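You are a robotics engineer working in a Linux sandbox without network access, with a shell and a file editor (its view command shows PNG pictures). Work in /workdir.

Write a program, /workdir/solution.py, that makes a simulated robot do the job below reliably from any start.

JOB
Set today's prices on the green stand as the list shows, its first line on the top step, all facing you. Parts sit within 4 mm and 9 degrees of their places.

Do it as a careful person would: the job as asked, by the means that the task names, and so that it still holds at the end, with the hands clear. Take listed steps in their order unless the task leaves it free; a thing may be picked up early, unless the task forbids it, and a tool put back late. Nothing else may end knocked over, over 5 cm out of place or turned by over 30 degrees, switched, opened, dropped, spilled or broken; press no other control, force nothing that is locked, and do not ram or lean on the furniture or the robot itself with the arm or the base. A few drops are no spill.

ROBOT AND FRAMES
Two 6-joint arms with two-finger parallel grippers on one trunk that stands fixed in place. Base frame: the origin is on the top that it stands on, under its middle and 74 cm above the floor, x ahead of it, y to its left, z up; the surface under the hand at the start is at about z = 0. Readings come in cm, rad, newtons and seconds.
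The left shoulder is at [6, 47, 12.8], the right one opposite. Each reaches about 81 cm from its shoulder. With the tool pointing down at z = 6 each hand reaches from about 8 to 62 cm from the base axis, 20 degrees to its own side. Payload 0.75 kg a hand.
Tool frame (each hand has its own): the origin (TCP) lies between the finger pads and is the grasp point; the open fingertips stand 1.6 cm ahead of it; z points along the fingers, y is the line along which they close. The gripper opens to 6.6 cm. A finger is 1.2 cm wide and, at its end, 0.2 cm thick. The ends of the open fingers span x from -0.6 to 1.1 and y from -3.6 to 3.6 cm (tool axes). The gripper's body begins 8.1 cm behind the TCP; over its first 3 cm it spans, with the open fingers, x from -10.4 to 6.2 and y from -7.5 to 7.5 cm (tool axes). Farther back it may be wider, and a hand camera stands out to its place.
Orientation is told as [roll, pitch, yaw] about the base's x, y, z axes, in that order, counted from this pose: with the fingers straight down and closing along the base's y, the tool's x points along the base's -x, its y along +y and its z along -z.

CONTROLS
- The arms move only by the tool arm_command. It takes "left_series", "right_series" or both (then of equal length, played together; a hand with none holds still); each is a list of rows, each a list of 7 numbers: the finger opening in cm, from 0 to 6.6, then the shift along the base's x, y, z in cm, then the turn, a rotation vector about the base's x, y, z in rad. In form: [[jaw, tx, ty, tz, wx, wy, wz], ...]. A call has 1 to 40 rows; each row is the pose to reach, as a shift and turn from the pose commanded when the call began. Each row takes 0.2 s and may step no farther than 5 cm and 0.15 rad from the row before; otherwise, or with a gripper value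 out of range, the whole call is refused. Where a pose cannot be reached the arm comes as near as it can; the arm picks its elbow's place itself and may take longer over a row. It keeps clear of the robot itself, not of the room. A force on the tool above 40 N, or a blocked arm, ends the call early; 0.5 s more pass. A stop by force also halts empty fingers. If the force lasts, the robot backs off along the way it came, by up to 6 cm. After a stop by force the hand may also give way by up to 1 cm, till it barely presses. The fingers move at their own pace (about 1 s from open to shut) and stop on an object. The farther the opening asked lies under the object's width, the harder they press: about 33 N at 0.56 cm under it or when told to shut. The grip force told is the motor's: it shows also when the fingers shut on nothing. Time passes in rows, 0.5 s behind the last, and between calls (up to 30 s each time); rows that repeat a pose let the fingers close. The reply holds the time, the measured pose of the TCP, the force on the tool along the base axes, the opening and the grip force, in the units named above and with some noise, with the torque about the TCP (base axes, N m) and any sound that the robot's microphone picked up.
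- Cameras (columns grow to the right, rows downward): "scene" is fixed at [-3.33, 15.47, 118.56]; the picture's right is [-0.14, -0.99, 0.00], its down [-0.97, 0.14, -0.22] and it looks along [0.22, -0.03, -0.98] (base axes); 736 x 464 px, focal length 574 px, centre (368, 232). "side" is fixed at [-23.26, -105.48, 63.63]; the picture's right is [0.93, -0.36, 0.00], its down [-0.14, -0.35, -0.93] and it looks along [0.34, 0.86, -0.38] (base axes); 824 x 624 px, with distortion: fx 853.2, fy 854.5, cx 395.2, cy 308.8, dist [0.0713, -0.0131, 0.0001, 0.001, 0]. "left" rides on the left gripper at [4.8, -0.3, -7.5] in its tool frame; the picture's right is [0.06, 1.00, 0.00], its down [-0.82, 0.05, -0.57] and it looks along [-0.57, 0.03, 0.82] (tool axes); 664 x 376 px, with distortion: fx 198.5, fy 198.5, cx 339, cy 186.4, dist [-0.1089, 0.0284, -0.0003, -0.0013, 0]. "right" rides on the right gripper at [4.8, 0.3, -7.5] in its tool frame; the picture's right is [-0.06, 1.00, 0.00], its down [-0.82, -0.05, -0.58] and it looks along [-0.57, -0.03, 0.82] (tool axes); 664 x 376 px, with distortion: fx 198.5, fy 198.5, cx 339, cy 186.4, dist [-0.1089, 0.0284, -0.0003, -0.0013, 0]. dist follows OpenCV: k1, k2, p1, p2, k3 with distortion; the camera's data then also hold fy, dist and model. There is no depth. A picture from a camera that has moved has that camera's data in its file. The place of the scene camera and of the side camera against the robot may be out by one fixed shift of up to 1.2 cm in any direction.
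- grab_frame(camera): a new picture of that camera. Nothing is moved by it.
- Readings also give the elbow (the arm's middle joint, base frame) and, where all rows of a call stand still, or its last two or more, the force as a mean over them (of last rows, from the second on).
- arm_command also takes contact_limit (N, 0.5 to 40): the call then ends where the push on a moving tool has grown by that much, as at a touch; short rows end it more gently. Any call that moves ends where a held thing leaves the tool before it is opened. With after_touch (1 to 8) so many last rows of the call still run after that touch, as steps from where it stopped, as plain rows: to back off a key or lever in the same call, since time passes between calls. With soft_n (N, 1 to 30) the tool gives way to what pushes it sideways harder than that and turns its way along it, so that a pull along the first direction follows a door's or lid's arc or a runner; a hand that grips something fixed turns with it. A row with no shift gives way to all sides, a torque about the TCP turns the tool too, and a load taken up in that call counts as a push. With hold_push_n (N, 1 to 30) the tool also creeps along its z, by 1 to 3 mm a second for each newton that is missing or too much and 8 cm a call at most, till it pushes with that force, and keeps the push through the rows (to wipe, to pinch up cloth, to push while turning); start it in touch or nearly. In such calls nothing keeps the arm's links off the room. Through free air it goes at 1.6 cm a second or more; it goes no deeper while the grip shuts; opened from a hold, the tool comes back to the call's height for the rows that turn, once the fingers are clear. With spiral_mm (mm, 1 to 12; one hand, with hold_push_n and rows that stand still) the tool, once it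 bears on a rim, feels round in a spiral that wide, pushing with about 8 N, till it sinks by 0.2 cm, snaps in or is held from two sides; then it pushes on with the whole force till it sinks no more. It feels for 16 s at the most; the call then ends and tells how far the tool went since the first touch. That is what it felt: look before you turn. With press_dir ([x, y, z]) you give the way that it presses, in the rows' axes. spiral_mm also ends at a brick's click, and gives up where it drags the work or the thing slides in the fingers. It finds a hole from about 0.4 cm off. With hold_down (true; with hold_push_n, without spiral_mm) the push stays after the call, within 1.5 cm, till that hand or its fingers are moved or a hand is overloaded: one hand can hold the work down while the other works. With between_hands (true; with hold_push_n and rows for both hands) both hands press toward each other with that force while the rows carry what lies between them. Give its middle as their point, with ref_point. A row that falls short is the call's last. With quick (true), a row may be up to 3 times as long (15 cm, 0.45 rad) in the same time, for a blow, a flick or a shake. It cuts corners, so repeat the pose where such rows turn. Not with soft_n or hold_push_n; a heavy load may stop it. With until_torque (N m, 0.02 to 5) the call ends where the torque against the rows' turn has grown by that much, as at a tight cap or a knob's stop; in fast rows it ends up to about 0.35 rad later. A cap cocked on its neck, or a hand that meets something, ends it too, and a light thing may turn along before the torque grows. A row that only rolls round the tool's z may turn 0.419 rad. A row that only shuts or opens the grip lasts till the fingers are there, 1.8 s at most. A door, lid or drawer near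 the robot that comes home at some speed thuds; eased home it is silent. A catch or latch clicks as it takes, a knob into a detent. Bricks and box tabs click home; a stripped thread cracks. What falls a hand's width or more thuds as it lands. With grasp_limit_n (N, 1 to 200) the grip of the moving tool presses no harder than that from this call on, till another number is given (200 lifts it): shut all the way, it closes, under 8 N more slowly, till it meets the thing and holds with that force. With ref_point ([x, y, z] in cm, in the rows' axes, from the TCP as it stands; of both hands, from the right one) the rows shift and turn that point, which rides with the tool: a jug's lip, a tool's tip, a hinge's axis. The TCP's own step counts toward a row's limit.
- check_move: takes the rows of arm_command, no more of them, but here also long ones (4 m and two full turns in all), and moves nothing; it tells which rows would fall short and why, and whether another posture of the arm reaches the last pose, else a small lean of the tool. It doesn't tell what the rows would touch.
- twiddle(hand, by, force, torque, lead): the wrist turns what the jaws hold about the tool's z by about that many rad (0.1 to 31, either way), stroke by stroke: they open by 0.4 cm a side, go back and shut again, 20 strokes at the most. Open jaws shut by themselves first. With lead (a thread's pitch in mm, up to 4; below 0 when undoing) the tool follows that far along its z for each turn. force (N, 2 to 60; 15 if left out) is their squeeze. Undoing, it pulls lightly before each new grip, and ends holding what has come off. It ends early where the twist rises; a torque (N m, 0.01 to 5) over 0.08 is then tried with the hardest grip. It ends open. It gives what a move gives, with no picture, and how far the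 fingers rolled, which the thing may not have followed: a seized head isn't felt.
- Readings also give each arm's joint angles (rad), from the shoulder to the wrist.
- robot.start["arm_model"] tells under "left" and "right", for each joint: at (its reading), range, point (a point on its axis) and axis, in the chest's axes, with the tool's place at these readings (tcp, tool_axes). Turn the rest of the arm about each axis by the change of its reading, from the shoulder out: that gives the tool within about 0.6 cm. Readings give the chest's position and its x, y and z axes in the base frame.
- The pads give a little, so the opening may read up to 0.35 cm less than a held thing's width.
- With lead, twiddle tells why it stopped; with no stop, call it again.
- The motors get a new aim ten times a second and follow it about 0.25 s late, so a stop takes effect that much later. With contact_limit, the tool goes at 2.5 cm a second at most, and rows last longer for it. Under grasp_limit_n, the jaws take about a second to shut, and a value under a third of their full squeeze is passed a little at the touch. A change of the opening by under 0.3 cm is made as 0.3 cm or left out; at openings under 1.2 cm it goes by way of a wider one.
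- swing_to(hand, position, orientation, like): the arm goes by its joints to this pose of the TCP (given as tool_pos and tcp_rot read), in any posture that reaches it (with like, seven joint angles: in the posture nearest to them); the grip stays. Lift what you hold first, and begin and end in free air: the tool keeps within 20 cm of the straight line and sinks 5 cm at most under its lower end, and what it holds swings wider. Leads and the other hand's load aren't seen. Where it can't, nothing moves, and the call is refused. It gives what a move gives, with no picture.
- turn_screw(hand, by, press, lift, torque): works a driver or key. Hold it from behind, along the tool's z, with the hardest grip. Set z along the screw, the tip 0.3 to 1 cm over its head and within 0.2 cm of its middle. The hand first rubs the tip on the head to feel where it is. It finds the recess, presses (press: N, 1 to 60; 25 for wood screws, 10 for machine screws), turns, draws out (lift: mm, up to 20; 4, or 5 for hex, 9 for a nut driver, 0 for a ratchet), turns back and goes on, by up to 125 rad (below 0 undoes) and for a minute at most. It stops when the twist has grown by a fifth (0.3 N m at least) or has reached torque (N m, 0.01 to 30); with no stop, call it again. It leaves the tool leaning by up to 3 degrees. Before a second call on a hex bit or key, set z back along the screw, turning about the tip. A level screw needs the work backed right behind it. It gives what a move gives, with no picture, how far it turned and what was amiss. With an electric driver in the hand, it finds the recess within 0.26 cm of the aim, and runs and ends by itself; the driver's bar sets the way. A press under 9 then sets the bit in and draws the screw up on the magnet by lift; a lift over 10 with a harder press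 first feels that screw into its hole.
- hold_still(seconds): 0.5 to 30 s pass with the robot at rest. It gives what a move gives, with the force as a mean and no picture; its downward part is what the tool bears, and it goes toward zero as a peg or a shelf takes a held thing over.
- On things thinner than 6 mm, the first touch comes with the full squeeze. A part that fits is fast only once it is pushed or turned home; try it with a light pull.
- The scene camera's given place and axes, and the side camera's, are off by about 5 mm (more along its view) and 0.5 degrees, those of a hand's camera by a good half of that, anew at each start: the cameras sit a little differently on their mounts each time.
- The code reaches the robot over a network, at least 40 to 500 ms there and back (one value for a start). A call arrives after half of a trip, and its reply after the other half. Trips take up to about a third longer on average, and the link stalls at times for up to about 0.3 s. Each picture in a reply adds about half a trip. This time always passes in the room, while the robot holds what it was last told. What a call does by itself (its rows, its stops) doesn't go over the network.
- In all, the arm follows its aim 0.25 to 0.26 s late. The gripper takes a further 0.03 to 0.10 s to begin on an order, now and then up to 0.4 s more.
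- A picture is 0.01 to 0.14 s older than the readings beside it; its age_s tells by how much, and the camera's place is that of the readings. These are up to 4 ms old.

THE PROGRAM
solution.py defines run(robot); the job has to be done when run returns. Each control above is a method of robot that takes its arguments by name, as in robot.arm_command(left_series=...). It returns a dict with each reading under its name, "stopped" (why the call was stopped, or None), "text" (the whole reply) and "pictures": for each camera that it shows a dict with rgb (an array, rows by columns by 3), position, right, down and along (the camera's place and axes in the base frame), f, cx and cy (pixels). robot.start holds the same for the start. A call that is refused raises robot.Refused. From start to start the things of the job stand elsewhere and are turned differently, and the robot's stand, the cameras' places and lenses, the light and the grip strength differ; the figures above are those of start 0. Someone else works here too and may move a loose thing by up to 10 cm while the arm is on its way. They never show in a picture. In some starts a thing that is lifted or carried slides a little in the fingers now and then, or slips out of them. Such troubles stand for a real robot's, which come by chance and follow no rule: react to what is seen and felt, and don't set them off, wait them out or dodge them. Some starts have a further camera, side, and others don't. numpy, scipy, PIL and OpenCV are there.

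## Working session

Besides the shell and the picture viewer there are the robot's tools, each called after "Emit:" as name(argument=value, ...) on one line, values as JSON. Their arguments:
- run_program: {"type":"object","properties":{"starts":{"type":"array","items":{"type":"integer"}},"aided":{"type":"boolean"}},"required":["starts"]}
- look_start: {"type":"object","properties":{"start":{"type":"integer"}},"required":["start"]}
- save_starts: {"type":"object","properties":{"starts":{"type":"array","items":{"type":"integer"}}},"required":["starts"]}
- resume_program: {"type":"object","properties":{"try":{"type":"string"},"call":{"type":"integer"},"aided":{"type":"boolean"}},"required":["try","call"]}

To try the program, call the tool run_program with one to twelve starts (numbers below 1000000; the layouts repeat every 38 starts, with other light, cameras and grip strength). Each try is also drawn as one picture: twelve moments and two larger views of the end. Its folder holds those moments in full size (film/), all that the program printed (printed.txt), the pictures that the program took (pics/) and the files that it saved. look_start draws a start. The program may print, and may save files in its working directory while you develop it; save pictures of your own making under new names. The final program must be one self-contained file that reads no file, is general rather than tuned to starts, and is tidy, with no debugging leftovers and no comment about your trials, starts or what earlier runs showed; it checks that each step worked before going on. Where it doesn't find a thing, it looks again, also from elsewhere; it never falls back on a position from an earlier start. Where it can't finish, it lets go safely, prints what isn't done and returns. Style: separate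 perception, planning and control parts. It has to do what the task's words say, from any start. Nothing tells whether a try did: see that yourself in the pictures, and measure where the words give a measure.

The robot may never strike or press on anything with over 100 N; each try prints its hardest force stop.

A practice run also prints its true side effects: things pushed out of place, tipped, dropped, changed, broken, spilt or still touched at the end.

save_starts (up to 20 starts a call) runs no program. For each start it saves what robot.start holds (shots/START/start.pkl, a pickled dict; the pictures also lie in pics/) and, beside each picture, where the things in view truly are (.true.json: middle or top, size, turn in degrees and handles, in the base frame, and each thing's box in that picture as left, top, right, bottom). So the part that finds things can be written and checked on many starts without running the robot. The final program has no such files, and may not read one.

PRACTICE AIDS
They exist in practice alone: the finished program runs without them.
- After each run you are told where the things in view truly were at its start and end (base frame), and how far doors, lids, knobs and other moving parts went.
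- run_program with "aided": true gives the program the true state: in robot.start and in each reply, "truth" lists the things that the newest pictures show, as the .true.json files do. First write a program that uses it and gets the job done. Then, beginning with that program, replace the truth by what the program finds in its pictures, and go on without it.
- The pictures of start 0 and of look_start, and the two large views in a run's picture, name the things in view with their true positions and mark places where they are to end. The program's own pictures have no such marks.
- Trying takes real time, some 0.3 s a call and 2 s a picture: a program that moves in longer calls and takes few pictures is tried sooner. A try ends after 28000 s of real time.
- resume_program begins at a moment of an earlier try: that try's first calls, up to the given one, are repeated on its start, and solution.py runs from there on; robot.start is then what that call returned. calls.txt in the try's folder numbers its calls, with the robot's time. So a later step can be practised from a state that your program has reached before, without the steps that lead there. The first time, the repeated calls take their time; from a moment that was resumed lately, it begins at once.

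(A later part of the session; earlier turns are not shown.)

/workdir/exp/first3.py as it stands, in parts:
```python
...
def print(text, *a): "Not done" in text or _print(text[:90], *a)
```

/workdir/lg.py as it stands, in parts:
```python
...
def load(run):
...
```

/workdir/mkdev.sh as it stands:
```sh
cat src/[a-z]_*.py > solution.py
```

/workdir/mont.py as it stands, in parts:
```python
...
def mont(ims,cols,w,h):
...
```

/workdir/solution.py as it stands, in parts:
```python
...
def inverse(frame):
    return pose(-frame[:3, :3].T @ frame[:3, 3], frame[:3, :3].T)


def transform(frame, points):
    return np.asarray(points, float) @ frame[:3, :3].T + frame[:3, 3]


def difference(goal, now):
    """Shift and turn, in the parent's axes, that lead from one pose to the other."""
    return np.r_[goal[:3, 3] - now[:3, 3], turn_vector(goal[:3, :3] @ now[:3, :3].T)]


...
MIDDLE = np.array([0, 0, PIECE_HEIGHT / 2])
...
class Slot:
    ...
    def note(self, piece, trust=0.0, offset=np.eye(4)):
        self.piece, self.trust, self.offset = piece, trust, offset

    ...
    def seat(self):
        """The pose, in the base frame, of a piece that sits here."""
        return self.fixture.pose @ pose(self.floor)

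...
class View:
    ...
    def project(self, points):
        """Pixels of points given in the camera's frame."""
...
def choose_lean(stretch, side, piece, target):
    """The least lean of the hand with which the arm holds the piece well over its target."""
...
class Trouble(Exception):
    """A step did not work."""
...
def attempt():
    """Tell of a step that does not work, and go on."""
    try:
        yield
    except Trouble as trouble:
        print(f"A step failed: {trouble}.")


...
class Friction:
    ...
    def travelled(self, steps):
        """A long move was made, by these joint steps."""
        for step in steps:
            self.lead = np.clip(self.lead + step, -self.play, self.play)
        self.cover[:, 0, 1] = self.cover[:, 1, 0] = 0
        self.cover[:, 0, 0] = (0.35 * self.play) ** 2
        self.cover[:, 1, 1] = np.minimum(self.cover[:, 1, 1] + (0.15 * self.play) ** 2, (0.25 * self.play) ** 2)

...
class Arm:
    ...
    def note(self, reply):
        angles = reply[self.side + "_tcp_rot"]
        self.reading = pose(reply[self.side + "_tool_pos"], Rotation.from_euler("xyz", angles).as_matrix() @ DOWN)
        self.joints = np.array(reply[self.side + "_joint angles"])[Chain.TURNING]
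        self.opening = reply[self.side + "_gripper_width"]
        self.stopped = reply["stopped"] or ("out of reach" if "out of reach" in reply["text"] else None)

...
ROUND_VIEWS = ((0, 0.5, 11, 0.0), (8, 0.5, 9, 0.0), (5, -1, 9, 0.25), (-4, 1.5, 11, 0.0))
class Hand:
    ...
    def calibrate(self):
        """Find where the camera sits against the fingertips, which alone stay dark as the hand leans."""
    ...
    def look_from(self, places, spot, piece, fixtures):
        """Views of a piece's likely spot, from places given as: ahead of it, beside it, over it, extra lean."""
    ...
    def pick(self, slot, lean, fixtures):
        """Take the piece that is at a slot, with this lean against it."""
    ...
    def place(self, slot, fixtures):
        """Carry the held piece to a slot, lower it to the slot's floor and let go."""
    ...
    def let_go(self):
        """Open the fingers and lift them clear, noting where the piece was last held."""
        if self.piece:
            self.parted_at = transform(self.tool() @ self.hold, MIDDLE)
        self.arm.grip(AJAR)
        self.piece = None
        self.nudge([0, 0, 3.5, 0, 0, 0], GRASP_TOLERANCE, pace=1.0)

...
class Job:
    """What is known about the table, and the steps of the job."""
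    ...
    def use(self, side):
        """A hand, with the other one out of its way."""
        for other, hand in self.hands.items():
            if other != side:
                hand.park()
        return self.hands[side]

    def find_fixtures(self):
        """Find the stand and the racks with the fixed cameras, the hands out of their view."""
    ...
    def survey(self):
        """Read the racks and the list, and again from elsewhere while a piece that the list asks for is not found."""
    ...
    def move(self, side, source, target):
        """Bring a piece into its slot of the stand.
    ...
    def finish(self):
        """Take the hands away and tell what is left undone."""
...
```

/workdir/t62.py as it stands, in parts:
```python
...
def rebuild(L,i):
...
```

```bash
cd /workdir && cat src/c_fit.py; python - <<'E'
import pickle,numpy as np
s=pickle.load(open('shots/0/start.pkl','rb'));m=s['arm_model']['left']
print(m['range'],m['point'],m['tcp'],m['at'])
from lg import *
L=load('028_start381');print([e for k,e in L if k=='grab_frame'][-1]['reply']['truth'][7])
E
```

```text
# =============================================================================
# Perception: cameras, and fitting a model's edges to a picture
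# =============================================================================

def tint(colours):
    """Colours on a scale where a change of hue counts more than one of brightness."""
    logs = np.log(np.asarray(colours, np.float32) + 15)
    return logs - 0.65 / 3 * (logs[..., :1] + logs[..., 1:2] + logs[..., 2:])


class View:
    """A picture with its lens and the camera pose that the robot reports."""

    def __init__(self, picture):
        self.rgb = np.asarray(picture["rgb"], np.float32)
        self.height, self.width = self.rgb.shape[:2]
        self.focal = np.array([picture["f"], picture.get("fy", picture["f"])], float)
        self.centre = np.array([picture["cx"], picture["cy"]], float)
        self.dist = np.array(picture.get("dist", np.zeros(5)), float)
        axes = np.column_stack([picture["right"], picture["down"], picture["along"]])
        self.pose = pose(picture["position"], turn(turn_vector(axes)))
        self.hidden = np.zeros((self.height, self.width), np.uint8)

    def straightened(self):
        """The same view through a lens without distortion."""
        lens = np.array([[self.focal[0], 0, self.centre[0]], [0, self.focal[1], self.centre[1]], [0, 0, 1]])
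        view = copy.copy(self)
        view.rgb, view.dist = cv2.undistort(self.rgb, lens, self.dist), np.zeros(5)
        return view

    def project(self, points):
        """Pixels of points given in the camera's frame."""
        depth = np.maximum(points[..., 2], 0.3)
        x, y = points[..., 0] / depth, points[..., 1] / depth
        k1, k2, p1, p2, k3 = self.dist
        r2 = np.minimum(x * x + y * y, 4.0)
        gain = 1 + r2 * (k1 + r2 * (k2 + r2 * k3))
        u = x * gain + 2 * p1 * x * y + p2 * (r2 + 2 * x * x)
        v = y * gain + 2 * p2 * x * y + p1 * (r2 + 2 * y * y)
        return np.stack([u, v], -1) * self.focal + self.centre

    def rays(self, pixels):
        """Directions (z = 1) through pixels, in the camera's frame."""
        pixels = np.asarray(pixels, float)
        rays = np.ones(pixels.shape[:-1] + (3,))
        rays[..., :2] = (pixels - self.centre) / self.focal
        for _ in range(8):
            rays[..., :2] += 0.9 * (pixels - self.project(rays)) / self.focal
        return rays

    def covers(self, pixels, margin):
        return np.all((pixels > margin) & (pixels < np.array([self.width, self.height]) - 1 - margin), axis=-1)

    def shows(self, pixels, margin=3):
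        columns = np.clip(pixels[..., 0], 0, self.width - 1).astype(int)
        rows = np.clip(pixels[..., 1], 0, self.height - 1).astype(int)
        return self.covers(pixels, margin) & (self.hidden[rows, columns] == 0)

    def colours(self, pixels, image=None):
        """Colours at a two-dimensional array of pixels."""
        grid = np.clip(pixels, -1e4, 1e4).astype(np.float32)
        return cv2.remap(self.rgb if image is None else image, grid, None, cv2.INTER_LINEAR,
                         borderMode=cv2.BORDER_REPLICATE)

    def median_colour(self, points):
        """The colour at points given in the camera's frame; None if too few are in sight."""
        pixels = self.project(points)
        pixels = pixels[self.shows(pixels)]
        return np.median(self.colours(pixels[None])[0], axis=0) if len(pixels) >= 8 else None

    def hide(self, points, margin):
        """Leave out what lies behind the convex body with these corners (camera frame)."""
        share = np.linspace(0, 1, 5)[:, None, None, None]
        dense = (points[None, :, None] * share + points[None, None, :] * (1 - share)).reshape(-1, 3)
        hull = cv2.convexHull(np.clip(self.project(dense), -3000, 3000).astype(np.int32))
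        cv2.fillConvexPoly(self.hidden, hull, 1)
        cv2.polylines(self.hidden, [hull], True, 1, 2 * margin + 1)


class Model:
    """Coloured boxes in one frame: (low corner, high corner, top colour, side colour, trust)."""

    def __init__(self, boxes, spacing=0.4):
        self.low, self.high, self.top, self.side, self.trust = (
            np.array(column, float) for column in zip(*boxes))
        shares, tangents, owners = [], [], []
        for index, size in enumerate(self.high - self.low):
            if self.trust[index] == 0:
                continue
            flat = size[2] < 0.1
            for axis, a, b in itertools.product(range(3), (0, 1), (0, 1)):
                if flat and (axis == 2 or b == 0):
                    continue
                count = max(2, int(round(size[axis] / spacing)))
                margin = min(0.18 / size[axis], 0.4)
                share = np.tile(np.insert([float(a), float(b)], axis, 0.0), (count, 1))
                share[:, axis] = np.linspace(margin, 1 - margin, count)
                shares.append(share)
                tangents.append(np.tile(np.eye(3)[axis], (count, 1)))
                owners.append(np.full(count, index))
        self.shares, self.tangents, self.owners = map(np.concatenate, (shares, tangents, owners))
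        self.points = self.low[self.owners] + self.shares * (self.high - self.low)[self.owners]

    def cast(self, origin, directions):
        """Distance to the first box on each ray (inf for none), its colour and its index."""
        scales = 1 / np.where(np.abs(directions) < 1e-9, 1e-9, directions).astype(np.float32)
        entry, leave = -np.inf, np.inf
        for scale, low, high in zip(scales.T, np.float32(self.low - origin).T, np.float32(self.high - origin).T):
            a, b = np.outer(scale, low), np.outer(scale, high)
            crossing = np.minimum(a, b)
            entry, leave = np.maximum(entry, crossing), np.minimum(leave, np.maximum(a, b))
        entry[(entry > leave) | (entry < 0)] = np.inf
        ray, box = np.arange(len(directions)), entry.argmin(1)
        on_top = crossing[ray, box] == entry[ray, box]
        return entry[ray, box], np.where(on_top[:, None], self.top[box], self.side[box]), box

    def edges(self, view, placed):
        """Indices of the edge points in sight, and the step of colour expected across each."""
        points = transform(placed, self.points)
        chosen = np.flatnonzero((points[:, 2] > 1) & view.shows(view.project(points)))
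        eye = inverse(placed)[:3, 3]
        sight = self.points[chosen] - eye
        chosen = chosen[self.cast(eye, unit(sight))[0] > np.linalg.norm(sight, axis=1) - 0.06]
        pixels, normals = self.outline(view, placed, chosen)
        sides = []
        for offset in (-1.0, 1.0):
            rays = view.rays(pixels + offset * normals)
            distance, colour, _ = self.cast(eye, rays @ placed[:3, :3])
            sides.append(np.where(np.isinf(distance)[:, None], TABLE, colour))
        step = tint(sides[1]) - tint(sides[0])
        clear = np.linalg.norm(step, axis=1) > 0.24
        return chosen[clear], step[clear]

    def outline(self, view, placed, chosen):
        """Pixels of edge points and the edges' normals in the picture."""
        points = transform(placed, self.points[chosen])
        pixels = view.project(points)
        along = unit(view.project(points + 0.02 * self.tangents[chosen] @ placed[:3, :3].T) - pixels)
        return pixels, along[:, ::-1] * [-1, 1]


class Fit:
    """A model's pose in the camera's frame, with how well the picture bears it out."""

    def __init__(self, placed, chosen=(), matched=()):
        self.placed = placed
        self.chosen, self.matched = np.asarray(chosen, int), np.asarray(matched, bool)
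        self.count = int(self.matched.sum())
        self.share = self.count / max(len(self.chosen), 1)
        self.merit = self.count * self.share


def find_edges(view, pixels, normals, steps, reach):
    """Offsets along each normal of the three best steps of the expected colour, with their weights."""
    offsets = np.arange(-reach - 1.5, reach + 1.6, 0.5)
    line = pixels[:, None] + offsets[None, :, None] * normals[:, None]
    along = (normals[:, ::-1] * [-1, 1])[:, None]
    profile = sum(view.colours(line + side * along) for side in (-0.8, 0.0, 0.8)) / 3
    slope = np.linalg.norm(profile[:, 4:] + profile[:, 3:-1] - profile[:, 1:-3] - profile[:, :-4], axis=2)
    tints = tint(profile)
    change = tints[:, 6:] - tints[:, :-6]
    strength = np.einsum("nsc,nc->ns", change, unit(steps))
    before, here, after = slope[:, :-2], slope[:, 1:-1], slope[:, 2:]
    peak = (here > before) & (here >= after) & (here > 10)
    strength = np.where(peak & (strength > np.maximum(0.55 * np.linalg.norm(change, axis=2), 0.06)), strength, 0)
    exact = offsets[3:-3] + 0.25 * (after - before) / np.maximum(2 * here - before - after, 1e-3)
    best = np.argsort(-strength, axis=1)[:, :3]
    strength = np.take_along_axis(strength, best, 1)
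    weight = np.minimum(strength / 0.25, 1) * strength / (strength[:, :1] + 1e-6)
    return np.where(weight > 0, np.take_along_axis(exact, best, 1), 0), weight


def swing_candidates(view, model, placed, span, keep):
    """The turns of the camera, up to span pixels, that lay most model edges on picture edges."""
    chosen, steps = model.edges(view, placed)
    if len(chosen) < 10:
        return [placed]
    stride = max(1, len(chosen) // 250)
    chosen, steps = chosen[::stride], unit(steps[::stride])
    smooth = tint(cv2.GaussianBlur(view.rgb, (0, 0), 1.3))
    grid = np.arange(-span, span + 1, 2.0)
    shifts = np.stack(np.meshgrid(grid, grid), -1).reshape(-1, 2)
    middle = unit(transform(placed, model.points[chosen]).mean(0))
    found = []
    for roll in np.arange(-2, 3) * min(0.035, span / 500):
        rolled = pose(axes=turn(roll * middle)) @ placed
        pixels, normals = model.outline(view, rolled, chosen)
        spots = pixels[:, None] + shifts
        change = (view.colours(spots + 1.5 * normals[:, None], smooth)
                  - view.colours(spots - 1.5 * normals[:, None], smooth))
        score = np.clip(np.einsum("nsc,nc->ns", change, steps), -0.05, 0.25).mean(0)
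        table = score.reshape(len(grid), -1).astype(np.float32)
        for index in np.flatnonzero(table >= cv2.dilate(table, np.ones((5, 5)))):
            found.append((score[index], shifts[index], rolled))
    found.sort(key=lambda item: -item[0])
    taken, poses = [], []
    for _, shift, rolled in found:
        if len(poses) < keep and all(np.linalg.norm(shift - other) > 5 for other in taken):
            taken.append(shift)
            aim = unit(view.rays(view.project(middle) + shift))
            poses.append(pose(axes=turn(np.cross(middle, aim))) @ rolled)
    return poses


def refine(view, model, placed, prior, pivot, spread, reaches=(7, 4, 2.5)):
    """Move a model's pose till its edges lie on the picture's.

    The pose may leave the prior by about spread: three shifts of the model point pivot and
    three turns, in the model's axes.
    """
    stiffness = np.diag(1 / np.asarray(spread, float) ** 2)
    about = pose(pivot)
    for reach in reaches:
        chosen, steps = model.edges(view, placed)
        if len(chosen) < 6:
            return Fit(placed)
        pixels, normals = model.outline(view, placed, chosen)
        offsets, weights = find_edges(view, pixels, normals, steps, reach)
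        weights = weights * model.trust[model.owners[chosen], None]
        arms, index = model.points[chosen] - pivot, np.arange(len(chosen))
        for width in np.geomspace(0.7 * reach, max(0.2 * reach, 0.6), 5):
            points = transform(placed, model.points[chosen])
            now = view.project(points)
            gaps = offsets - np.sum((now - pixels) * normals, 1)[:, None]
            pulls = weights / (1 + (gaps / width) ** 2) ** 2
            best = pulls.argmax(1)
            gap, pull = gaps[index, best], pulls[index, best]
            slopes = np.stack([np.sum((view.project(points + 0.01 * axis) - now) * normals, 1) / 0.01
                               for axis in placed[:3, :3].T], 1)
            jacobian = np.hstack([slopes, np.cross(arms, slopes)])
            weighted = jacobian.T * pull / max(width, 0.8) ** 2
            away = difference(inverse(prior @ about) @ placed @ about, np.eye(4))
            step = np.linalg.solve(weighted @ jacobian + stiffness, weighted @ gap - stiffness @ away)
            placed = placed @ about @ pose(step[:3], turn(step[3:])) @ inverse(about)
    return Fit(placed, chosen, (np.abs(gap) < 0.9) & (pull > 0))


def fit_model(view, model, prior, pivot, spread, span):
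    """The best fit of a model that lies up to span pixels from where it is expected."""
    starts = [prior] + swing_candidates(view, model, prior, span, keep=3)
    fits = [refine(view, model, start, prior, pivot, spread) for start in starts]
    return max(fits, key=lambda fit: fit.merit)


def search_model(view, model, prior, pivot, spread, span):
    """The best fit of a model that may also stand so far off that one of its steps could pass for the next."""
    priors = [prior @ pose([x, y, 0]) for x, y in itertools.product((-3, 0, 3), repeat=2)]
    best = max((fit_model(view, model, each, pivot, spread, span) for each in priors), key=lambda fit: fit.merit)
    return fit_model(view, model, best.placed, pivot, spread, 8)

[[-3.05433, 3.05433], [-1.81514, 1.22173], [0.0, 0.0], [0.03491, 3.10669], [-3.05433, 3.05433], [-1.8326, 2.19911], [-3.05433, 3.05433]] [[6.0, 47.0, -4.8], [6.0, 47.0, 0.0], [6.0, 47.0, 0.0], [10.68, 41.57, 29.74], [23.28, 26.96, 35.02], [29.58, 19.66, 37.66], [29.5, 19.74, 27.18]] [29.43, 19.83, 17.69] [0.85905, 0.04084, 0.0, 1.26275, 0.00052, 1.8497, 0.85853]
{'name': 'number zero tile', 'centre': [17.8, 26.3, 2.0], 'size': [4.0, 0.5, 6.0], 'yaw': -131.0, 'tilt': 86, 'foot_top_z': [1.4, 2.6]}
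```

```bash
cd /workdir && cat > exp/drop2.py <<'E'

def _drop(job, hand, source, target, rng):
    """let go on the way; gives the true state of the piece"""
    robot, side, piece = job.robot, hand.side, source.piece
    before = robot.grab_frame(camera="scene")["truth"]
    lean = choose_lean(hand.stretch, side, piece, target)
    hand.pick(source, lean, job.fixtures)
    real = hand.arm.play
    def play(origin, poses):
        hand.arm.play = real
        rows = [[0.0] + difference(goal, origin).tolist() for goal in poses]
        lift = next(i for i, r in enumerate(rows) if r[3] > max(q[3] for q in rows) - 0.5)
        k = min(lift + int(rng.choice([0, 1, 2, 2, 3, 3, 4, 4, 5, 6, 8])), len(rows) - 2)
        for r in rows[k:]: r[0] = 1.3
        hand.arm.note(robot.arm_command(**{side + "_series": rows[:k + 3]}))
        hand.arm.friction.travelled([hand.arm.joints - j0]); hand.arm.jaw = 1.3
        raise Trouble("DROP")
    j0 = hand.arm.joints
    hand.arm.play = play
    with attempt(): hand.place(target, job.fixtures)
    hand.arm.play = real
    hand.let_go()

def _odd(job, truth):
    seats = [transform(s.seat(), MIDDLE) for f in job.fixtures for s in f.slots]
    return [t for t in truth if "centre" in t and (t.get("tilt", 0) > 8)]

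def _exp(robot):
    job = Job(robot); rng = np.random.default_rng(int(abs(robot.start["left_tool_pos"][0]) * 1000 + abs(robot.start["right_tool_pos"][1]) * 100))
    job.find_fixtures()
    for hand in job.hands.values(): hand.calibrate()
    job.survey()
    plan = job.plan(); drops = sorted(rng.choice(16, 6, replace=False)); bad = []
    for count, (side, source, target) in enumerate(plan[:drops[-1] + 1]):
        if any(np.linalg.norm(np.array(t["centre"][:2]) - s.seat()[:2, 3]) < 4 + s.width / 2 for t in bad for s in ((source,) if count in drops else (source, target))): continue
        with attempt():
            if count not in drops:
                job.move(side, source, target); continue
            hand, piece = job.use(side), source.piece
            _drop(job, hand, source, target, rng)
            spots = [hand.parted_at, source.seat()[:3, 3]]; first = len(_LOG)
            for spot in (*spots, np.mean(spots, 0) + [-2, 0, 0]):
                views = hand.look_from(ROUND_VIEWS, spot, piece, job.fixtures)
                dev("set", spot=spot, piece=piece, views=len(views), side=side, fixtures={f.name: (f.pose, [s.piece and (s.piece.width, s.piece.colour, s.trust) for s in f.slots]) for f in job.fixtures})
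            seen = []
            for k_, e in _LOG[first:]:
                if k_ == "grab_frame": seen += [t for t in _odd(job, e["reply"]["truth"]) if t not in seen]
            new = [t for t in seen if all(np.linalg.norm(np.subtract(t["centre"], b["centre"])) > 0.5 for b in bad)]
            bad += new
            if new:
                spot = np.array(new[0]["centre"])
                views = hand.look_from(ROUND_VIEWS, spot, piece, job.fixtures)
                dev("set", spot=spot, piece=piece, views=len(views), side=side, fixtures={f.name: (f.pose, [s.piece and (s.piece.width, s.piece.colour, s.trust) for s in f.slots]) for f in job.fixtures})
            dev("dropped", truth=new, first=first, count=count)
    job.finish()
_run = _exp
def print(*a): pass
E
sh mkdev.sh && cat exp/drop2.py >> solution.py && python -c "import solution"
```

```text
(no output)
```

Emit:
run_program(starts=[2,3,11,23,31,105,112,120], aided=true)

```text
start 2: the program ran to its end; ended at 388 s after 304 calls; force stops 0; side effects: none; picture: runs/030_start2/film.png
truly, at the start (base frame, cm): tomato card middle [26.2, 38.5, 5.7], turned -90.0 degrees; number one tile middle [21.0, 31.5, 4.5], turned -90.0 degrees; number two tile middle [15.8, -16.5, 3.3], turned -90.0 degrees; number five tile middle [21.0, 26.5, 4.5], turned -90.0 degrees; aubergine card middle [26.2, -28.5, 5.7], turned -90.0 degrees; number one tile middle [21.0, -16.5, 4.5], turned -90.0 degrees; number four tile middle [15.8, 31.5, 3.3], turned -90.0 degrees; number zero tile middle [15.8, 26.5, 3.3], turned -90.0 degrees; carrot card middle [21.0, 38.5, 4.5], turned -90.0 degrees; number zero tile middle [15.8, -21.5, 3.3], turned -90.0 degrees; number seven tile middle [31.4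, -21.5, 6.9], turned -90.0 degrees; number five tile middle [26.2, -16.5, 5.7], turned -90.0 degrees; lime card middle [21.0, -28.5, 4.5], turned -90.0 degrees; number zero tile middle [26.2, -21.5, 5.7], turned -90.0 degrees; number eight tile middle [26.2, 31.5, 5.7], turned -90.0 degrees; number zero tile middle [31.4, -16.5, 6.9], turned -90.0 degrees
truly, at the end (base frame, cm): tomato card middle [27.3, 36.7, 6.8], turned -88.0 degrees; number one tile middle [20.6, 31.5, 4.5], turned -90.0 degrees; number two tile middle [31.8, -0.1, 10.0], turned -90.0 degrees; number five tile middle [20.6, 26.6, 4.5], turned -90.0 degrees; aubergine card middle [26.2, -28.5, 5.7], turned -90.0 degrees; number one tile middle [21.0, -16.5, 4.5], turned -90.0 degrees; number four tile middle [15.8, 31.5, 3.3], turned -90.0 degrees; number zero tile middle [15.8, 26.5, 3.3], turned -90.0 degrees; carrot card middle [21.0, 38.5, 4.5], turned -90.0 degrees; number zero tile middle [16.2, -5.3, 3.4], turned -90.0 degrees; number seven tile middle [30.9, -21.5, 7.4], turned -87.0 degrees; number five tile middle [26.2, -16.5, 5.7], turned -90.0 degrees; lime card middle [16.2, 13.5, 3.4], turned -90.0 degrees; number zero tile middle [21.5, -11.5, 0.6], turned -90.0 degrees; number eight tile middle [23.3, 29.7, 5.3], turned -90.0 degrees; number zero tile middle [31.0, -16.6, 6.9], turned -90.0 degrees

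start 3: the program ran to its end; ended at 522 s after 328 calls; force stops 0; side effects: none; picture: runs/030_start3/film.png
truly, at the start (base frame, cm): tomato card middle [26.2, 38.5, 5.7], turned -90.0 degrees; number one tile middle [21.0, 31.5, 4.5], turned -90.0 degrees; number two tile middle [15.8, -16.5, 3.3], turned -90.0 degrees; number five tile middle [21.0, 26.5, 4.5], turned -90.0 degrees; aubergine card middle [26.2, -28.5, 5.7], turned -90.0 degrees; number one tile middle [21.0, -16.5, 4.5], turned -90.0 degrees; number four tile middle [15.8, 31.5, 3.3], turned -90.0 degrees; number zero tile middle [15.8, 26.5, 3.3], turned -90.0 degrees; carrot card middle [21.0, 38.5, 4.5], turned -90.0 degrees; number zero tile middle [15.8, -21.5, 3.3], turned -90.0 degrees; number seven tile middle [31.4, -21.5, 6.9], turned -90.0 degrees; number five tile middle [26.2, -16.5, 5.7], turned -90.0 degrees; lime card middle [21.0, -28.5, 4.5], turned -90.0 degrees; number zero tile middle [26.2, -21.5, 5.7], turned -90.0 degrees; number eight tile middle [26.2, 31.5, 5.7], turned -90.0 degrees; number zero tile middle [31.4, -16.5, 6.9], turned -90.0 degrees
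truly, at the end (base frame, cm): tomato card middle [26.2, 38.5, 5.7], turned -90.0 degrees; number one tile middle [21.0, 31.5, 4.5], turned -90.0 degrees; number two tile middle [15.8, -16.5, 3.3], turned -90.0 degrees; number five tile middle [21.4, -5.2, 5.6], turned -90.0 degrees; aubergine card middle [26.2, -28.6, 5.7], turned -90.0 degrees; number one tile middle [21.0, -16.5, 4.5], turned -90.0 degrees; number four tile middle [26.6, 0.0, 7.8], turned -90.0 degrees; number zero tile middle [19.8, 21.4, 0.4], turned 91.0 degrees; carrot card middle [21.3, 13.5, 5.6], turned -90.0 degrees; number zero tile middle [16.2, -21.5, 3.3], turned -90.0 degrees; number seven tile middle [31.4, -21.5, 6.9], turned -90.0 degrees; number five tile middle [26.2, -16.5, 5.7], turned -90.0 degrees; lime card middle [21.4, -28.6, 4.5], turned -90.0 degrees; number zero tile middle [25.8, -21.5, 5.7], turned -90.0 degrees; number eight tile middle [16.2, -0.1, 3.4], turned -89.0 degrees; number zero tile middle [31.4, -16.5, 6.9], turned -90.0 degrees

start 11: the program ran to its end; ended at 884 s after 479 calls; force stops 0; side effects: none; picture: runs/030_start11/film.png
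truly, at the start (base frame, cm): tomato card middle [26.2, 33.5, 5.7], turned -90.0 degrees; number one tile middle [21.0, 26.5, 4.5], turned -90.0 degrees; number two tile middle [15.8, -21.5, 3.3], turned -90.0 degrees; number five tile middle [21.0, 21.5, 4.5], turned -90.0 degrees; aubergine card middle [26.2, -33.5, 5.7], turned -90.0 degrees; number one tile middle [21.0, -21.5, 4.5], turned -90.0 degrees; number four tile middle [15.8, 26.5, 3.3], turned -90.0 degrees; number zero tile middle [15.8, 21.5, 3.3], turned -90.0 degrees; carrot card middle [21.0, 33.5, 4.5], turned -90.0 degrees; number zero tile middle [15.8, -26.5, 3.3], turned -90.0 degrees; number seven tile middle [31.4, -26.5, 6.9], turned -90.0 degrees; number five tile middle [26.2, -21.5, 5.7], turned -90.0 degrees; lime card middle [21.0, -33.5, 4.5], turned -90.0 degrees; number zero tile middle [26.2, -26.5, 5.7], turned -90.0 degrees; number eight tile middle [26.2, 26.5, 5.7], turned -90.0 degrees; number zero tile middle [31.4, -21.5, 6.9], turned -90.0 degrees
truly, at the end (base frame, cm): tomato card middle [26.2, 33.5, 5.7], turned -90.0 degrees; number one tile middle [23.8, 25.9, 4.1], turned -95.0 degrees; number two tile middle [31.8, -5.1, 10.0], turned -90.0 degrees; number five tile middle [21.4, -10.3, 5.6], turned -90.0 degrees; aubergine card middle [26.2, -33.5, 5.7], turned -90.0 degrees; number one tile middle [26.6, 0.4, 7.8], turned -90.0 degrees; number four tile middle [16.6, 31.7, 3.4], turned 2.0 degrees; number zero tile middle [18.9, 6.6, 3.9], turned -90.0 degrees; carrot card middle [21.0, 33.5, 4.5], turned -90.0 degrees; number zero tile middle [16.2, -10.4, 3.4], turned -90.0 degrees; number seven tile middle [32.3, -42.5, 0.3], turned -43.0 degrees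; number five tile middle [26.2, -21.5, 5.7], turned -90.0 degrees; lime card middle [16.0, 8.5, 3.4], turned -90.0 degrees; number zero tile middle [16.3, 0.5, 3.4], turned -90.0 degrees; number eight tile middle [16.1, -5.0, 3.4], turned -90.0 degrees; number zero tile middle [26.0, -16.4, 0.6], turned -90.0 degrees

start 23: the program ran to its end; ended at 563 s after 384 calls; force stops 0; side effects: price carrot a is still touched; picture: runs/030_start23/film.png
truly, at the start (base frame, cm): tomato card middle [26.2, 43.5, 5.7], turned -90.0 degrees; number one tile middle [21.0, 36.5, 4.5], turned -90.0 degrees; number two tile middle [15.8, -11.5, 3.3], turned -90.0 degrees; number five tile middle [21.0, 31.5, 4.5], turned -90.0 degrees; aubergine card middle [26.2, -23.5, 5.7], turned -90.0 degrees; number one tile middle [21.0, -11.5, 4.5], turned -90.0 degrees; number four tile middle [15.8, 36.5, 3.3], turned -90.0 degrees; number zero tile middle [15.8, 31.5, 3.3], turned -90.0 degrees; carrot card middle [21.0, 43.5, 4.5], turned -90.0 degrees; number zero tile middle [15.8, -16.5, 3.3], turned -90.0 degrees; number seven tile middle [31.4, -16.5, 6.9], turned -90.0 degrees; number five tile middle [26.2, -11.5, 5.7], turned -90.0 degrees; lime card middle [21.0, -23.5, 4.5], turned -90.0 degrees; number zero tile middle [26.2, -16.5, 5.7], turned -90.0 degrees; number eight tile middle [26.2, 36.5, 5.7], turned -90.0 degrees; number zero tile middle [31.4, -11.5, 6.9], turned -90.0 degrees
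truly, at the end (base frame, cm): tomato card middle [26.2, 43.5, 5.7], turned -90.0 degrees; number one tile middle [20.6, 36.5, 4.5], turned -90.0 degrees; number two tile middle [15.4, -11.5, 3.3], turned -90.0 degrees; number five tile middle [21.0, 31.4, 4.5], turned -90.0 degrees; aubergine card middle [26.6, 18.6, 7.8], turned -90.0 degrees; number one tile middle [21.0, -11.5, 4.5], turned -90.0 degrees; number four tile middle [15.8, 36.5, 3.3], turned -90.0 degrees; number zero tile middle [21.4, 10.5, 5.6], turned -90.0 degrees; carrot card middle [18.7, 45.0, 5.7], turned -170.0 degrees; number zero tile middle [17.8, -9.5, 2.6], turned 2.0 degrees; number seven tile middle [21.3, 5.0, 5.6], turned -90.0 degrees; number five tile middle [21.4, -0.3, 5.6], turned -90.0 degrees; lime card middle [16.2, 18.4, 3.4], turned -90.0 degrees; number zero tile middle [16.2, 10.4, 3.4], turned -90.0 degrees; number eight tile middle [16.3, 4.9, 3.4], turned -90.0 degrees; number zero tile middle [30.3, -6.8, 7.5], turned -91.0 degrees

start 31: the program ran to its end; ended at 733 s after 451 calls; force stops 0; side effects: none; picture: runs/030_start31/film.png
truly, at the start (base frame, cm): tomato card middle [26.2, 28.5, 5.7], turned -90.0 degrees; number one tile middle [21.0, 21.5, 4.5], turned -90.0 degrees; number two tile middle [15.8, -26.5, 3.3], turned -90.0 degrees; number five tile middle [21.0, 16.5, 4.5], turned -90.0 degrees; aubergine card middle [26.2, -38.5, 5.7], turned -90.0 degrees; number one tile middle [21.0, -26.5, 4.5], turned -90.0 degrees; number four tile middle [15.8, 21.5, 3.3], turned -90.0 degrees; number zero tile middle [15.8, 16.5, 3.3], turned -90.0 degrees; carrot card middle [21.0, 28.5, 4.5], turned -90.0 degrees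; number zero tile middle [15.8, -31.5, 3.3], turned -90.0 degrees; number seven tile middle [31.4, -31.5, 6.9], turned -90.0 degrees; number five tile middle [26.2, -26.5, 5.7], turned -90.0 degrees; lime card middle [21.0, -38.5, 4.5], turned -90.0 degrees; number zero tile middle [26.2, -31.5, 5.7], turned -90.0 degrees; number eight tile middle [26.2, 21.5, 5.7], turned -90.0 degrees; number zero tile middle [31.4, -26.5, 6.9], turned -90.0 degrees
truly, at the end (base frame, cm): tomato card middle [26.2, 28.5, 5.7], turned -90.0 degrees; number one tile middle [26.6, -4.5, 7.8], turned -90.0 degrees; number two tile middle [15.8, -26.5, 3.3], turned -90.0 degrees; number five tile middle [14.9, 16.1, 1.7], turned -136.0 degrees; aubergine card middle [25.1, -42.3, 4.1], turned -70.0 degrees; number one tile middle [20.6, -26.4, 4.5], turned -90.0 degrees; number four tile middle [15.4, 21.6, 3.3], turned -90.0 degrees; number zero tile middle [16.2, -4.5, 3.4], turned -90.0 degrees; carrot card middle [21.4, 28.4, 4.5], turned -90.0 degrees; number zero tile middle [23.3, -27.5, 5.3], turned 89.0 degrees; number seven tile middle [21.3, -10.2, 5.6], turned -90.0 degrees; number five tile middle [26.6, -26.5, 5.7], turned -90.0 degrees; lime card middle [16.2, 3.4, 3.4], turned -90.0 degrees; number zero tile middle [16.2, -15.3, 3.4], turned -90.0 degrees; number eight tile middle [16.2, -10.0, 3.4], turned -90.0 degrees; number zero tile middle [21.4, -4.5, 5.6], turned -90.0 degrees

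start 105: the program ran to its end; ended at 758 s after 477 calls; force stops 1, the hardest at 41 N; side effects: none; picture: runs/030_start105/film.png
truly, at the start (base frame, cm): tomato card middle [26.2, 43.5, 5.7], turned -90.0 degrees; number one tile middle [21.0, 36.5, 4.5], turned -90.0 degrees; number two tile middle [15.8, -11.5, 3.3], turned -90.0 degrees; number five tile middle [21.0, 31.5, 4.5], turned -90.0 degrees; aubergine card middle [26.2, -23.5, 5.7], turned -90.0 degrees; number one tile middle [21.0, -11.5, 4.5], turned -90.0 degrees; number four tile middle [15.8, 36.5, 3.3], turned -90.0 degrees; number zero tile middle [15.8, 31.5, 3.3], turned -90.0 degrees; carrot card middle [21.0, 43.5, 4.5], turned -90.0 degrees; number zero tile middle [15.8, -16.5, 3.3], turned -90.0 degrees; number seven tile middle [31.4, -16.5, 6.9], turned -90.0 degrees; number five tile middle [26.2, -11.5, 5.7], turned -90.0 degrees; lime card middle [21.0, -23.5, 4.5], turned -90.0 degrees; number zero tile middle [26.2, -16.5, 5.7], turned -90.0 degrees; number eight tile middle [26.2, 36.5, 5.7], turned -90.0 degrees; number zero tile middle [31.4, -11.5, 6.9], turned -90.0 degrees
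truly, at the end (base frame, cm): tomato card middle [26.2, 43.5, 5.7], turned -90.0 degrees; number one tile middle [20.6, 36.4, 4.5], turned -90.0 degrees; number two tile middle [16.2, -6.5, 0.9], turned 91.0 degrees; number five tile middle [20.6, 31.6, 4.5], turned -90.0 degrees; aubergine card middle [26.6, 18.5, 7.8], turned -91.0 degrees; number one tile middle [26.6, 10.5, 7.8], turned -90.0 degrees; number four tile middle [15.8, 36.5, 3.3], turned -90.0 degrees; number zero tile middle [15.8, 31.5, 3.3], turned -90.0 degrees; carrot card middle [21.9, 35.1, 5.3], turned -90.0 degrees; number zero tile middle [11.0, -17.5, 0.3], turned -19.0 degrees; number seven tile middle [29.2, -13.2, 5.3], turned -92.0 degrees; number five tile middle [25.8, -11.4, 5.7], turned -90.0 degrees; lime card middle [16.2, 18.6, 3.4], turned -90.0 degrees; number zero tile middle [16.2, 10.5, 3.4], turned -90.0 degrees; number eight tile middle [16.2, 5.0, 3.4], turned -90.0 degrees; number zero tile middle [26.8, -0.3, 7.8], turned -90.0 degrees

start 112: the program ran to its end; ended at 662 s after 501 calls; force stops 0; side effects: none; picture: runs/030_start112/film.png
truly, at the start (base frame, cm): tomato card middle [26.2, 43.5, 5.7], turned -90.0 degrees; number one tile middle [21.0, 36.5, 4.5], turned -90.0 degrees; number two tile middle [15.8, -11.5, 3.3], turned -90.0 degrees; number five tile middle [21.0, 31.5, 4.5], turned -90.0 degrees; aubergine card middle [26.2, -23.5, 5.7], turned -90.0 degrees; number one tile middle [21.0, -11.5, 4.5], turned -90.0 degrees; number four tile middle [15.8, 36.5, 3.3], turned -90.0 degrees; number zero tile middle [15.8, 31.5, 3.3], turned -90.0 degrees; carrot card middle [21.0, 43.5, 4.5], turned -90.0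 degrees; number zero tile middle [15.8, -16.5, 3.3], turned -90.0 degrees; number seven tile middle [31.4, -16.5, 6.9], turned -90.0 degrees; number five tile middle [26.2, -11.5, 5.7], turned -90.0 degrees; lime card middle [21.0, -23.5, 4.5], turned -90.0 degrees; number zero tile middle [26.2, -16.5, 5.7], turned -90.0 degrees; number eight tile middle [26.2, 36.5, 5.7], turned -90.0 degrees; number zero tile middle [31.4, -11.5, 6.9], turned -90.0 degrees
truly, at the end (base frame, cm): tomato card middle [26.2, 43.5, 5.7], turned -90.0 degrees; number one tile middle [21.0, 36.6, 4.5], turned -89.0 degrees; number two tile middle [18.1, 2.0, 3.3], turned 0.0 degrees; number five tile middle [21.2, 28.7, 4.6], turned 0.0 degrees; aubergine card middle [26.6, 18.6, 7.8], turned -90.0 degrees; number one tile middle [26.5, 10.4, 7.8], turned -90.0 degrees; number four tile middle [15.4, 36.5, 3.3], turned -90.0 degrees; number zero tile middle [21.3, 10.4, 5.6], turned -90.0 degrees; carrot card middle [21.3, 18.6, 5.6], turned -90.0 degrees; number zero tile middle [16.0, -0.3, 3.4], turned -90.0 degrees; number seven tile middle [21.6, 4.9, 5.6], turned -90.0 degrees; number five tile middle [26.6, -11.4, 5.7], turned -90.0 degrees; lime card middle [11.7, -22.8, 1.0], turned -90.0 degrees; number zero tile middle [23.6, -15.4, 5.1], turned -81.0 degrees; number eight tile middle [16.0, 5.0, 3.4], turned -90.0 degrees; number zero tile middle [26.6, -0.2, 7.8], turned -90.0 degrees

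start 120: the program ran to its end; ended at 680 s after 398 calls; force stops 0; side effects: none; picture: runs/030_start120/film.png
truly, at the start (base frame, cm): tomato card middle [26.2, 38.5, 5.7], turned -90.0 degrees; number one tile middle [21.0, 31.5, 4.5], turned -90.0 degrees; number two tile middle [15.8, -16.5, 3.3], turned -90.0 degrees; number five tile middle [21.0, 26.5, 4.5], turned -90.0 degrees; aubergine card middle [26.2, -28.5, 5.7], turned -90.0 degrees; number one tile middle [21.0, -16.5, 4.5], turned -90.0 degrees; number four tile middle [15.8, 31.5, 3.3], turned -90.0 degrees; number zero tile middle [15.8, 26.5, 3.3], turned -90.0 degrees; carrot card middle [21.0, 38.5, 4.5], turned -90.0 degrees; number zero tile middle [15.8, -21.5, 3.3], turned -90.0 degrees; number seven tile middle [31.4, -21.5, 6.9], turned -90.0 degrees; number five tile middle [26.2, -16.5, 5.7], turned -90.0 degrees; lime card middle [21.0, -28.5, 4.5], turned -90.0 degrees; number zero tile middle [26.2, -21.5, 5.7], turned -90.0 degrees; number eight tile middle [26.2, 31.5, 5.7], turned -90.0 degrees; number zero tile middle [31.4, -16.5, 6.9], turned -90.0 degrees
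truly, at the end (base frame, cm): tomato card middle [26.2, 38.5, 5.7], turned -90.0 degrees; number one tile middle [21.0, 31.6, 4.5], turned -90.0 degrees; number two tile middle [16.0, -16.5, 3.3], turned -90.0 degrees; number five tile middle [20.6, 26.4, 4.5], turned -90.0 degrees; aubergine card middle [26.2, -30.9, 7.4], turned -91.0 degrees; number one tile middle [19.3, -15.2, 2.9], turned -92.0 degrees; number four tile middle [26.6, -0.2, 7.8], turned -90.0 degrees; number zero tile middle [15.8, 26.5, 3.3], turned -90.0 degrees; carrot card middle [21.4, 13.5, 5.6], turned -90.0 degrees; number zero tile middle [16.1, -8.1, 5.0], turned -89.0 degrees; number seven tile middle [21.4, -0.1, 5.6], turned -90.0 degrees; number five tile middle [26.2, -16.5, 5.7], turned -90.0 degrees; lime card middle [16.2, 13.6, 3.4], turned -90.0 degrees; number zero tile middle [16.2, 5.5, 3.4], turned -90.0 degrees; number eight tile middle [23.3, 27.6, 5.3], turned -90.0 degrees; number zero tile middle [26.6, -5.3, 7.8], turned -90.0 degrees
```

```bash
cd /workdir && cp final_v3.py solution.py && cat > t84.py <<'E'
from t62 import *
out=[];ims=[]
for d in sorted(glob.glob('runs/030*')):
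    r=os.path.basename(d);L=load(r)
    for i,(k,e) in enumerate(L):
        if k=='dropped':
            sets=[j for j in range(e['first'],i) if L[j][0]=='set']
            t=e['truth'][0] if e['truth'] else None
            if not t: print('-',end=' ');continue
            out.append((r,sets,t))
            print(len(out)-1,t['name'][-9:],t['centre'],int(t['yaw']),t['tilt'],end=' | ')
            fx,views=rebuild(L,sets[-1])
            if not L[sets[-1]][1]['views']: ims.append(np.zeros((200,240,3),np.uint8));continue
            v=views[min(0,len(views)-1)];c=np.int32(2*v.project(transform(inverse(v.pose),[t['centre']]))[0])
            im=cv2.resize(np.uint8(v.rgb[...,::-1]),None,fx=2,fy=2,interpolation=cv2.INTER_CUBIC);im=cv2.copyMakeBorder(im,100,100,120,120,0)
            im=im[c[1]:c[1]+200,c[0]:c[0]+240].copy();cv2.putText(im,str(len(out)-1),(3,18),0,.6,(0,255,255),2);ims.append(im)
pickle.dump(out,open('drops2.pkl','wb'));cv2.imwrite('v/a.png',mont(ims,7,240,200))
E
python t84.py
```

```text
0 zero tile [11.0, -17.5, 0.3] -19 90 | - 1 five tile [20.6, 31.6, 4.5] -90 10 | 2  one tile [20.6, 36.4, 4.5] -90 10 | 3  two tile [16.2, -6.5, 0.9] 91 90 | 4 zero tile [18.9, 6.6, 3.9] -90 55 | 5 even tile [32.3, -42.5, 0.3] -43 90 | 6 four tile [16.6, 31.7, 3.4] 2 90 | 7 zero tile [26.0, -16.4, 0.6] -90 83 | 8  one tile [23.8, 25.9, 4.1] -95 90 | 9 lime card [12.2, -22.8, 1.1] -90 106 | - 10 five tile [21.2, 28.7, 4.6] 0 90 | 11 four tile [15.4, 36.5, 3.3] -90 10 | 12  two tile [18.1, 2.0, 3.3] 0 90 | 13 five tile [20.6, 26.4, 4.5] -90 10 | - 14 gine card [26.2, -30.9, 7.4] -91 72 | 15  one tile [19.3, -15.2, 2.9] -92 90 | 16 zero tile [21.5, -11.5, 0.6] -90 83 | 17  one tile [20.6, 31.5, 4.5] -90 10 | 18 even tile [30.9, -21.5, 7.4] -87 22 | - 19  two tile [15.4, -11.5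, 3.3] -90 10 | 20  one tile [20.6, 36.5, 4.5] -90 10 | 21 zero tile [30.3, -6.8, 7.5] -91 27 | 22 lime card [21.4, -28.6, 4.5] -90 10 | 23 zero tile [25.8, -21.5, 5.7] -90 10 | 24 zero tile [16.2, -21.5, 3.3] -90 10 | 25 zero tile [19.8, 21.4, 0.4] 91 87 | 26 five tile [14.9, 16.1, 1.7] -136 90 | 27 rrot card [21.4, 28.4, 4.5] -90 10 | 28 gine card [25.1, -42.3, 4.1] -70 90 | 29  one tile [20.6, -26.4, 4.5] -90 10 | 
```

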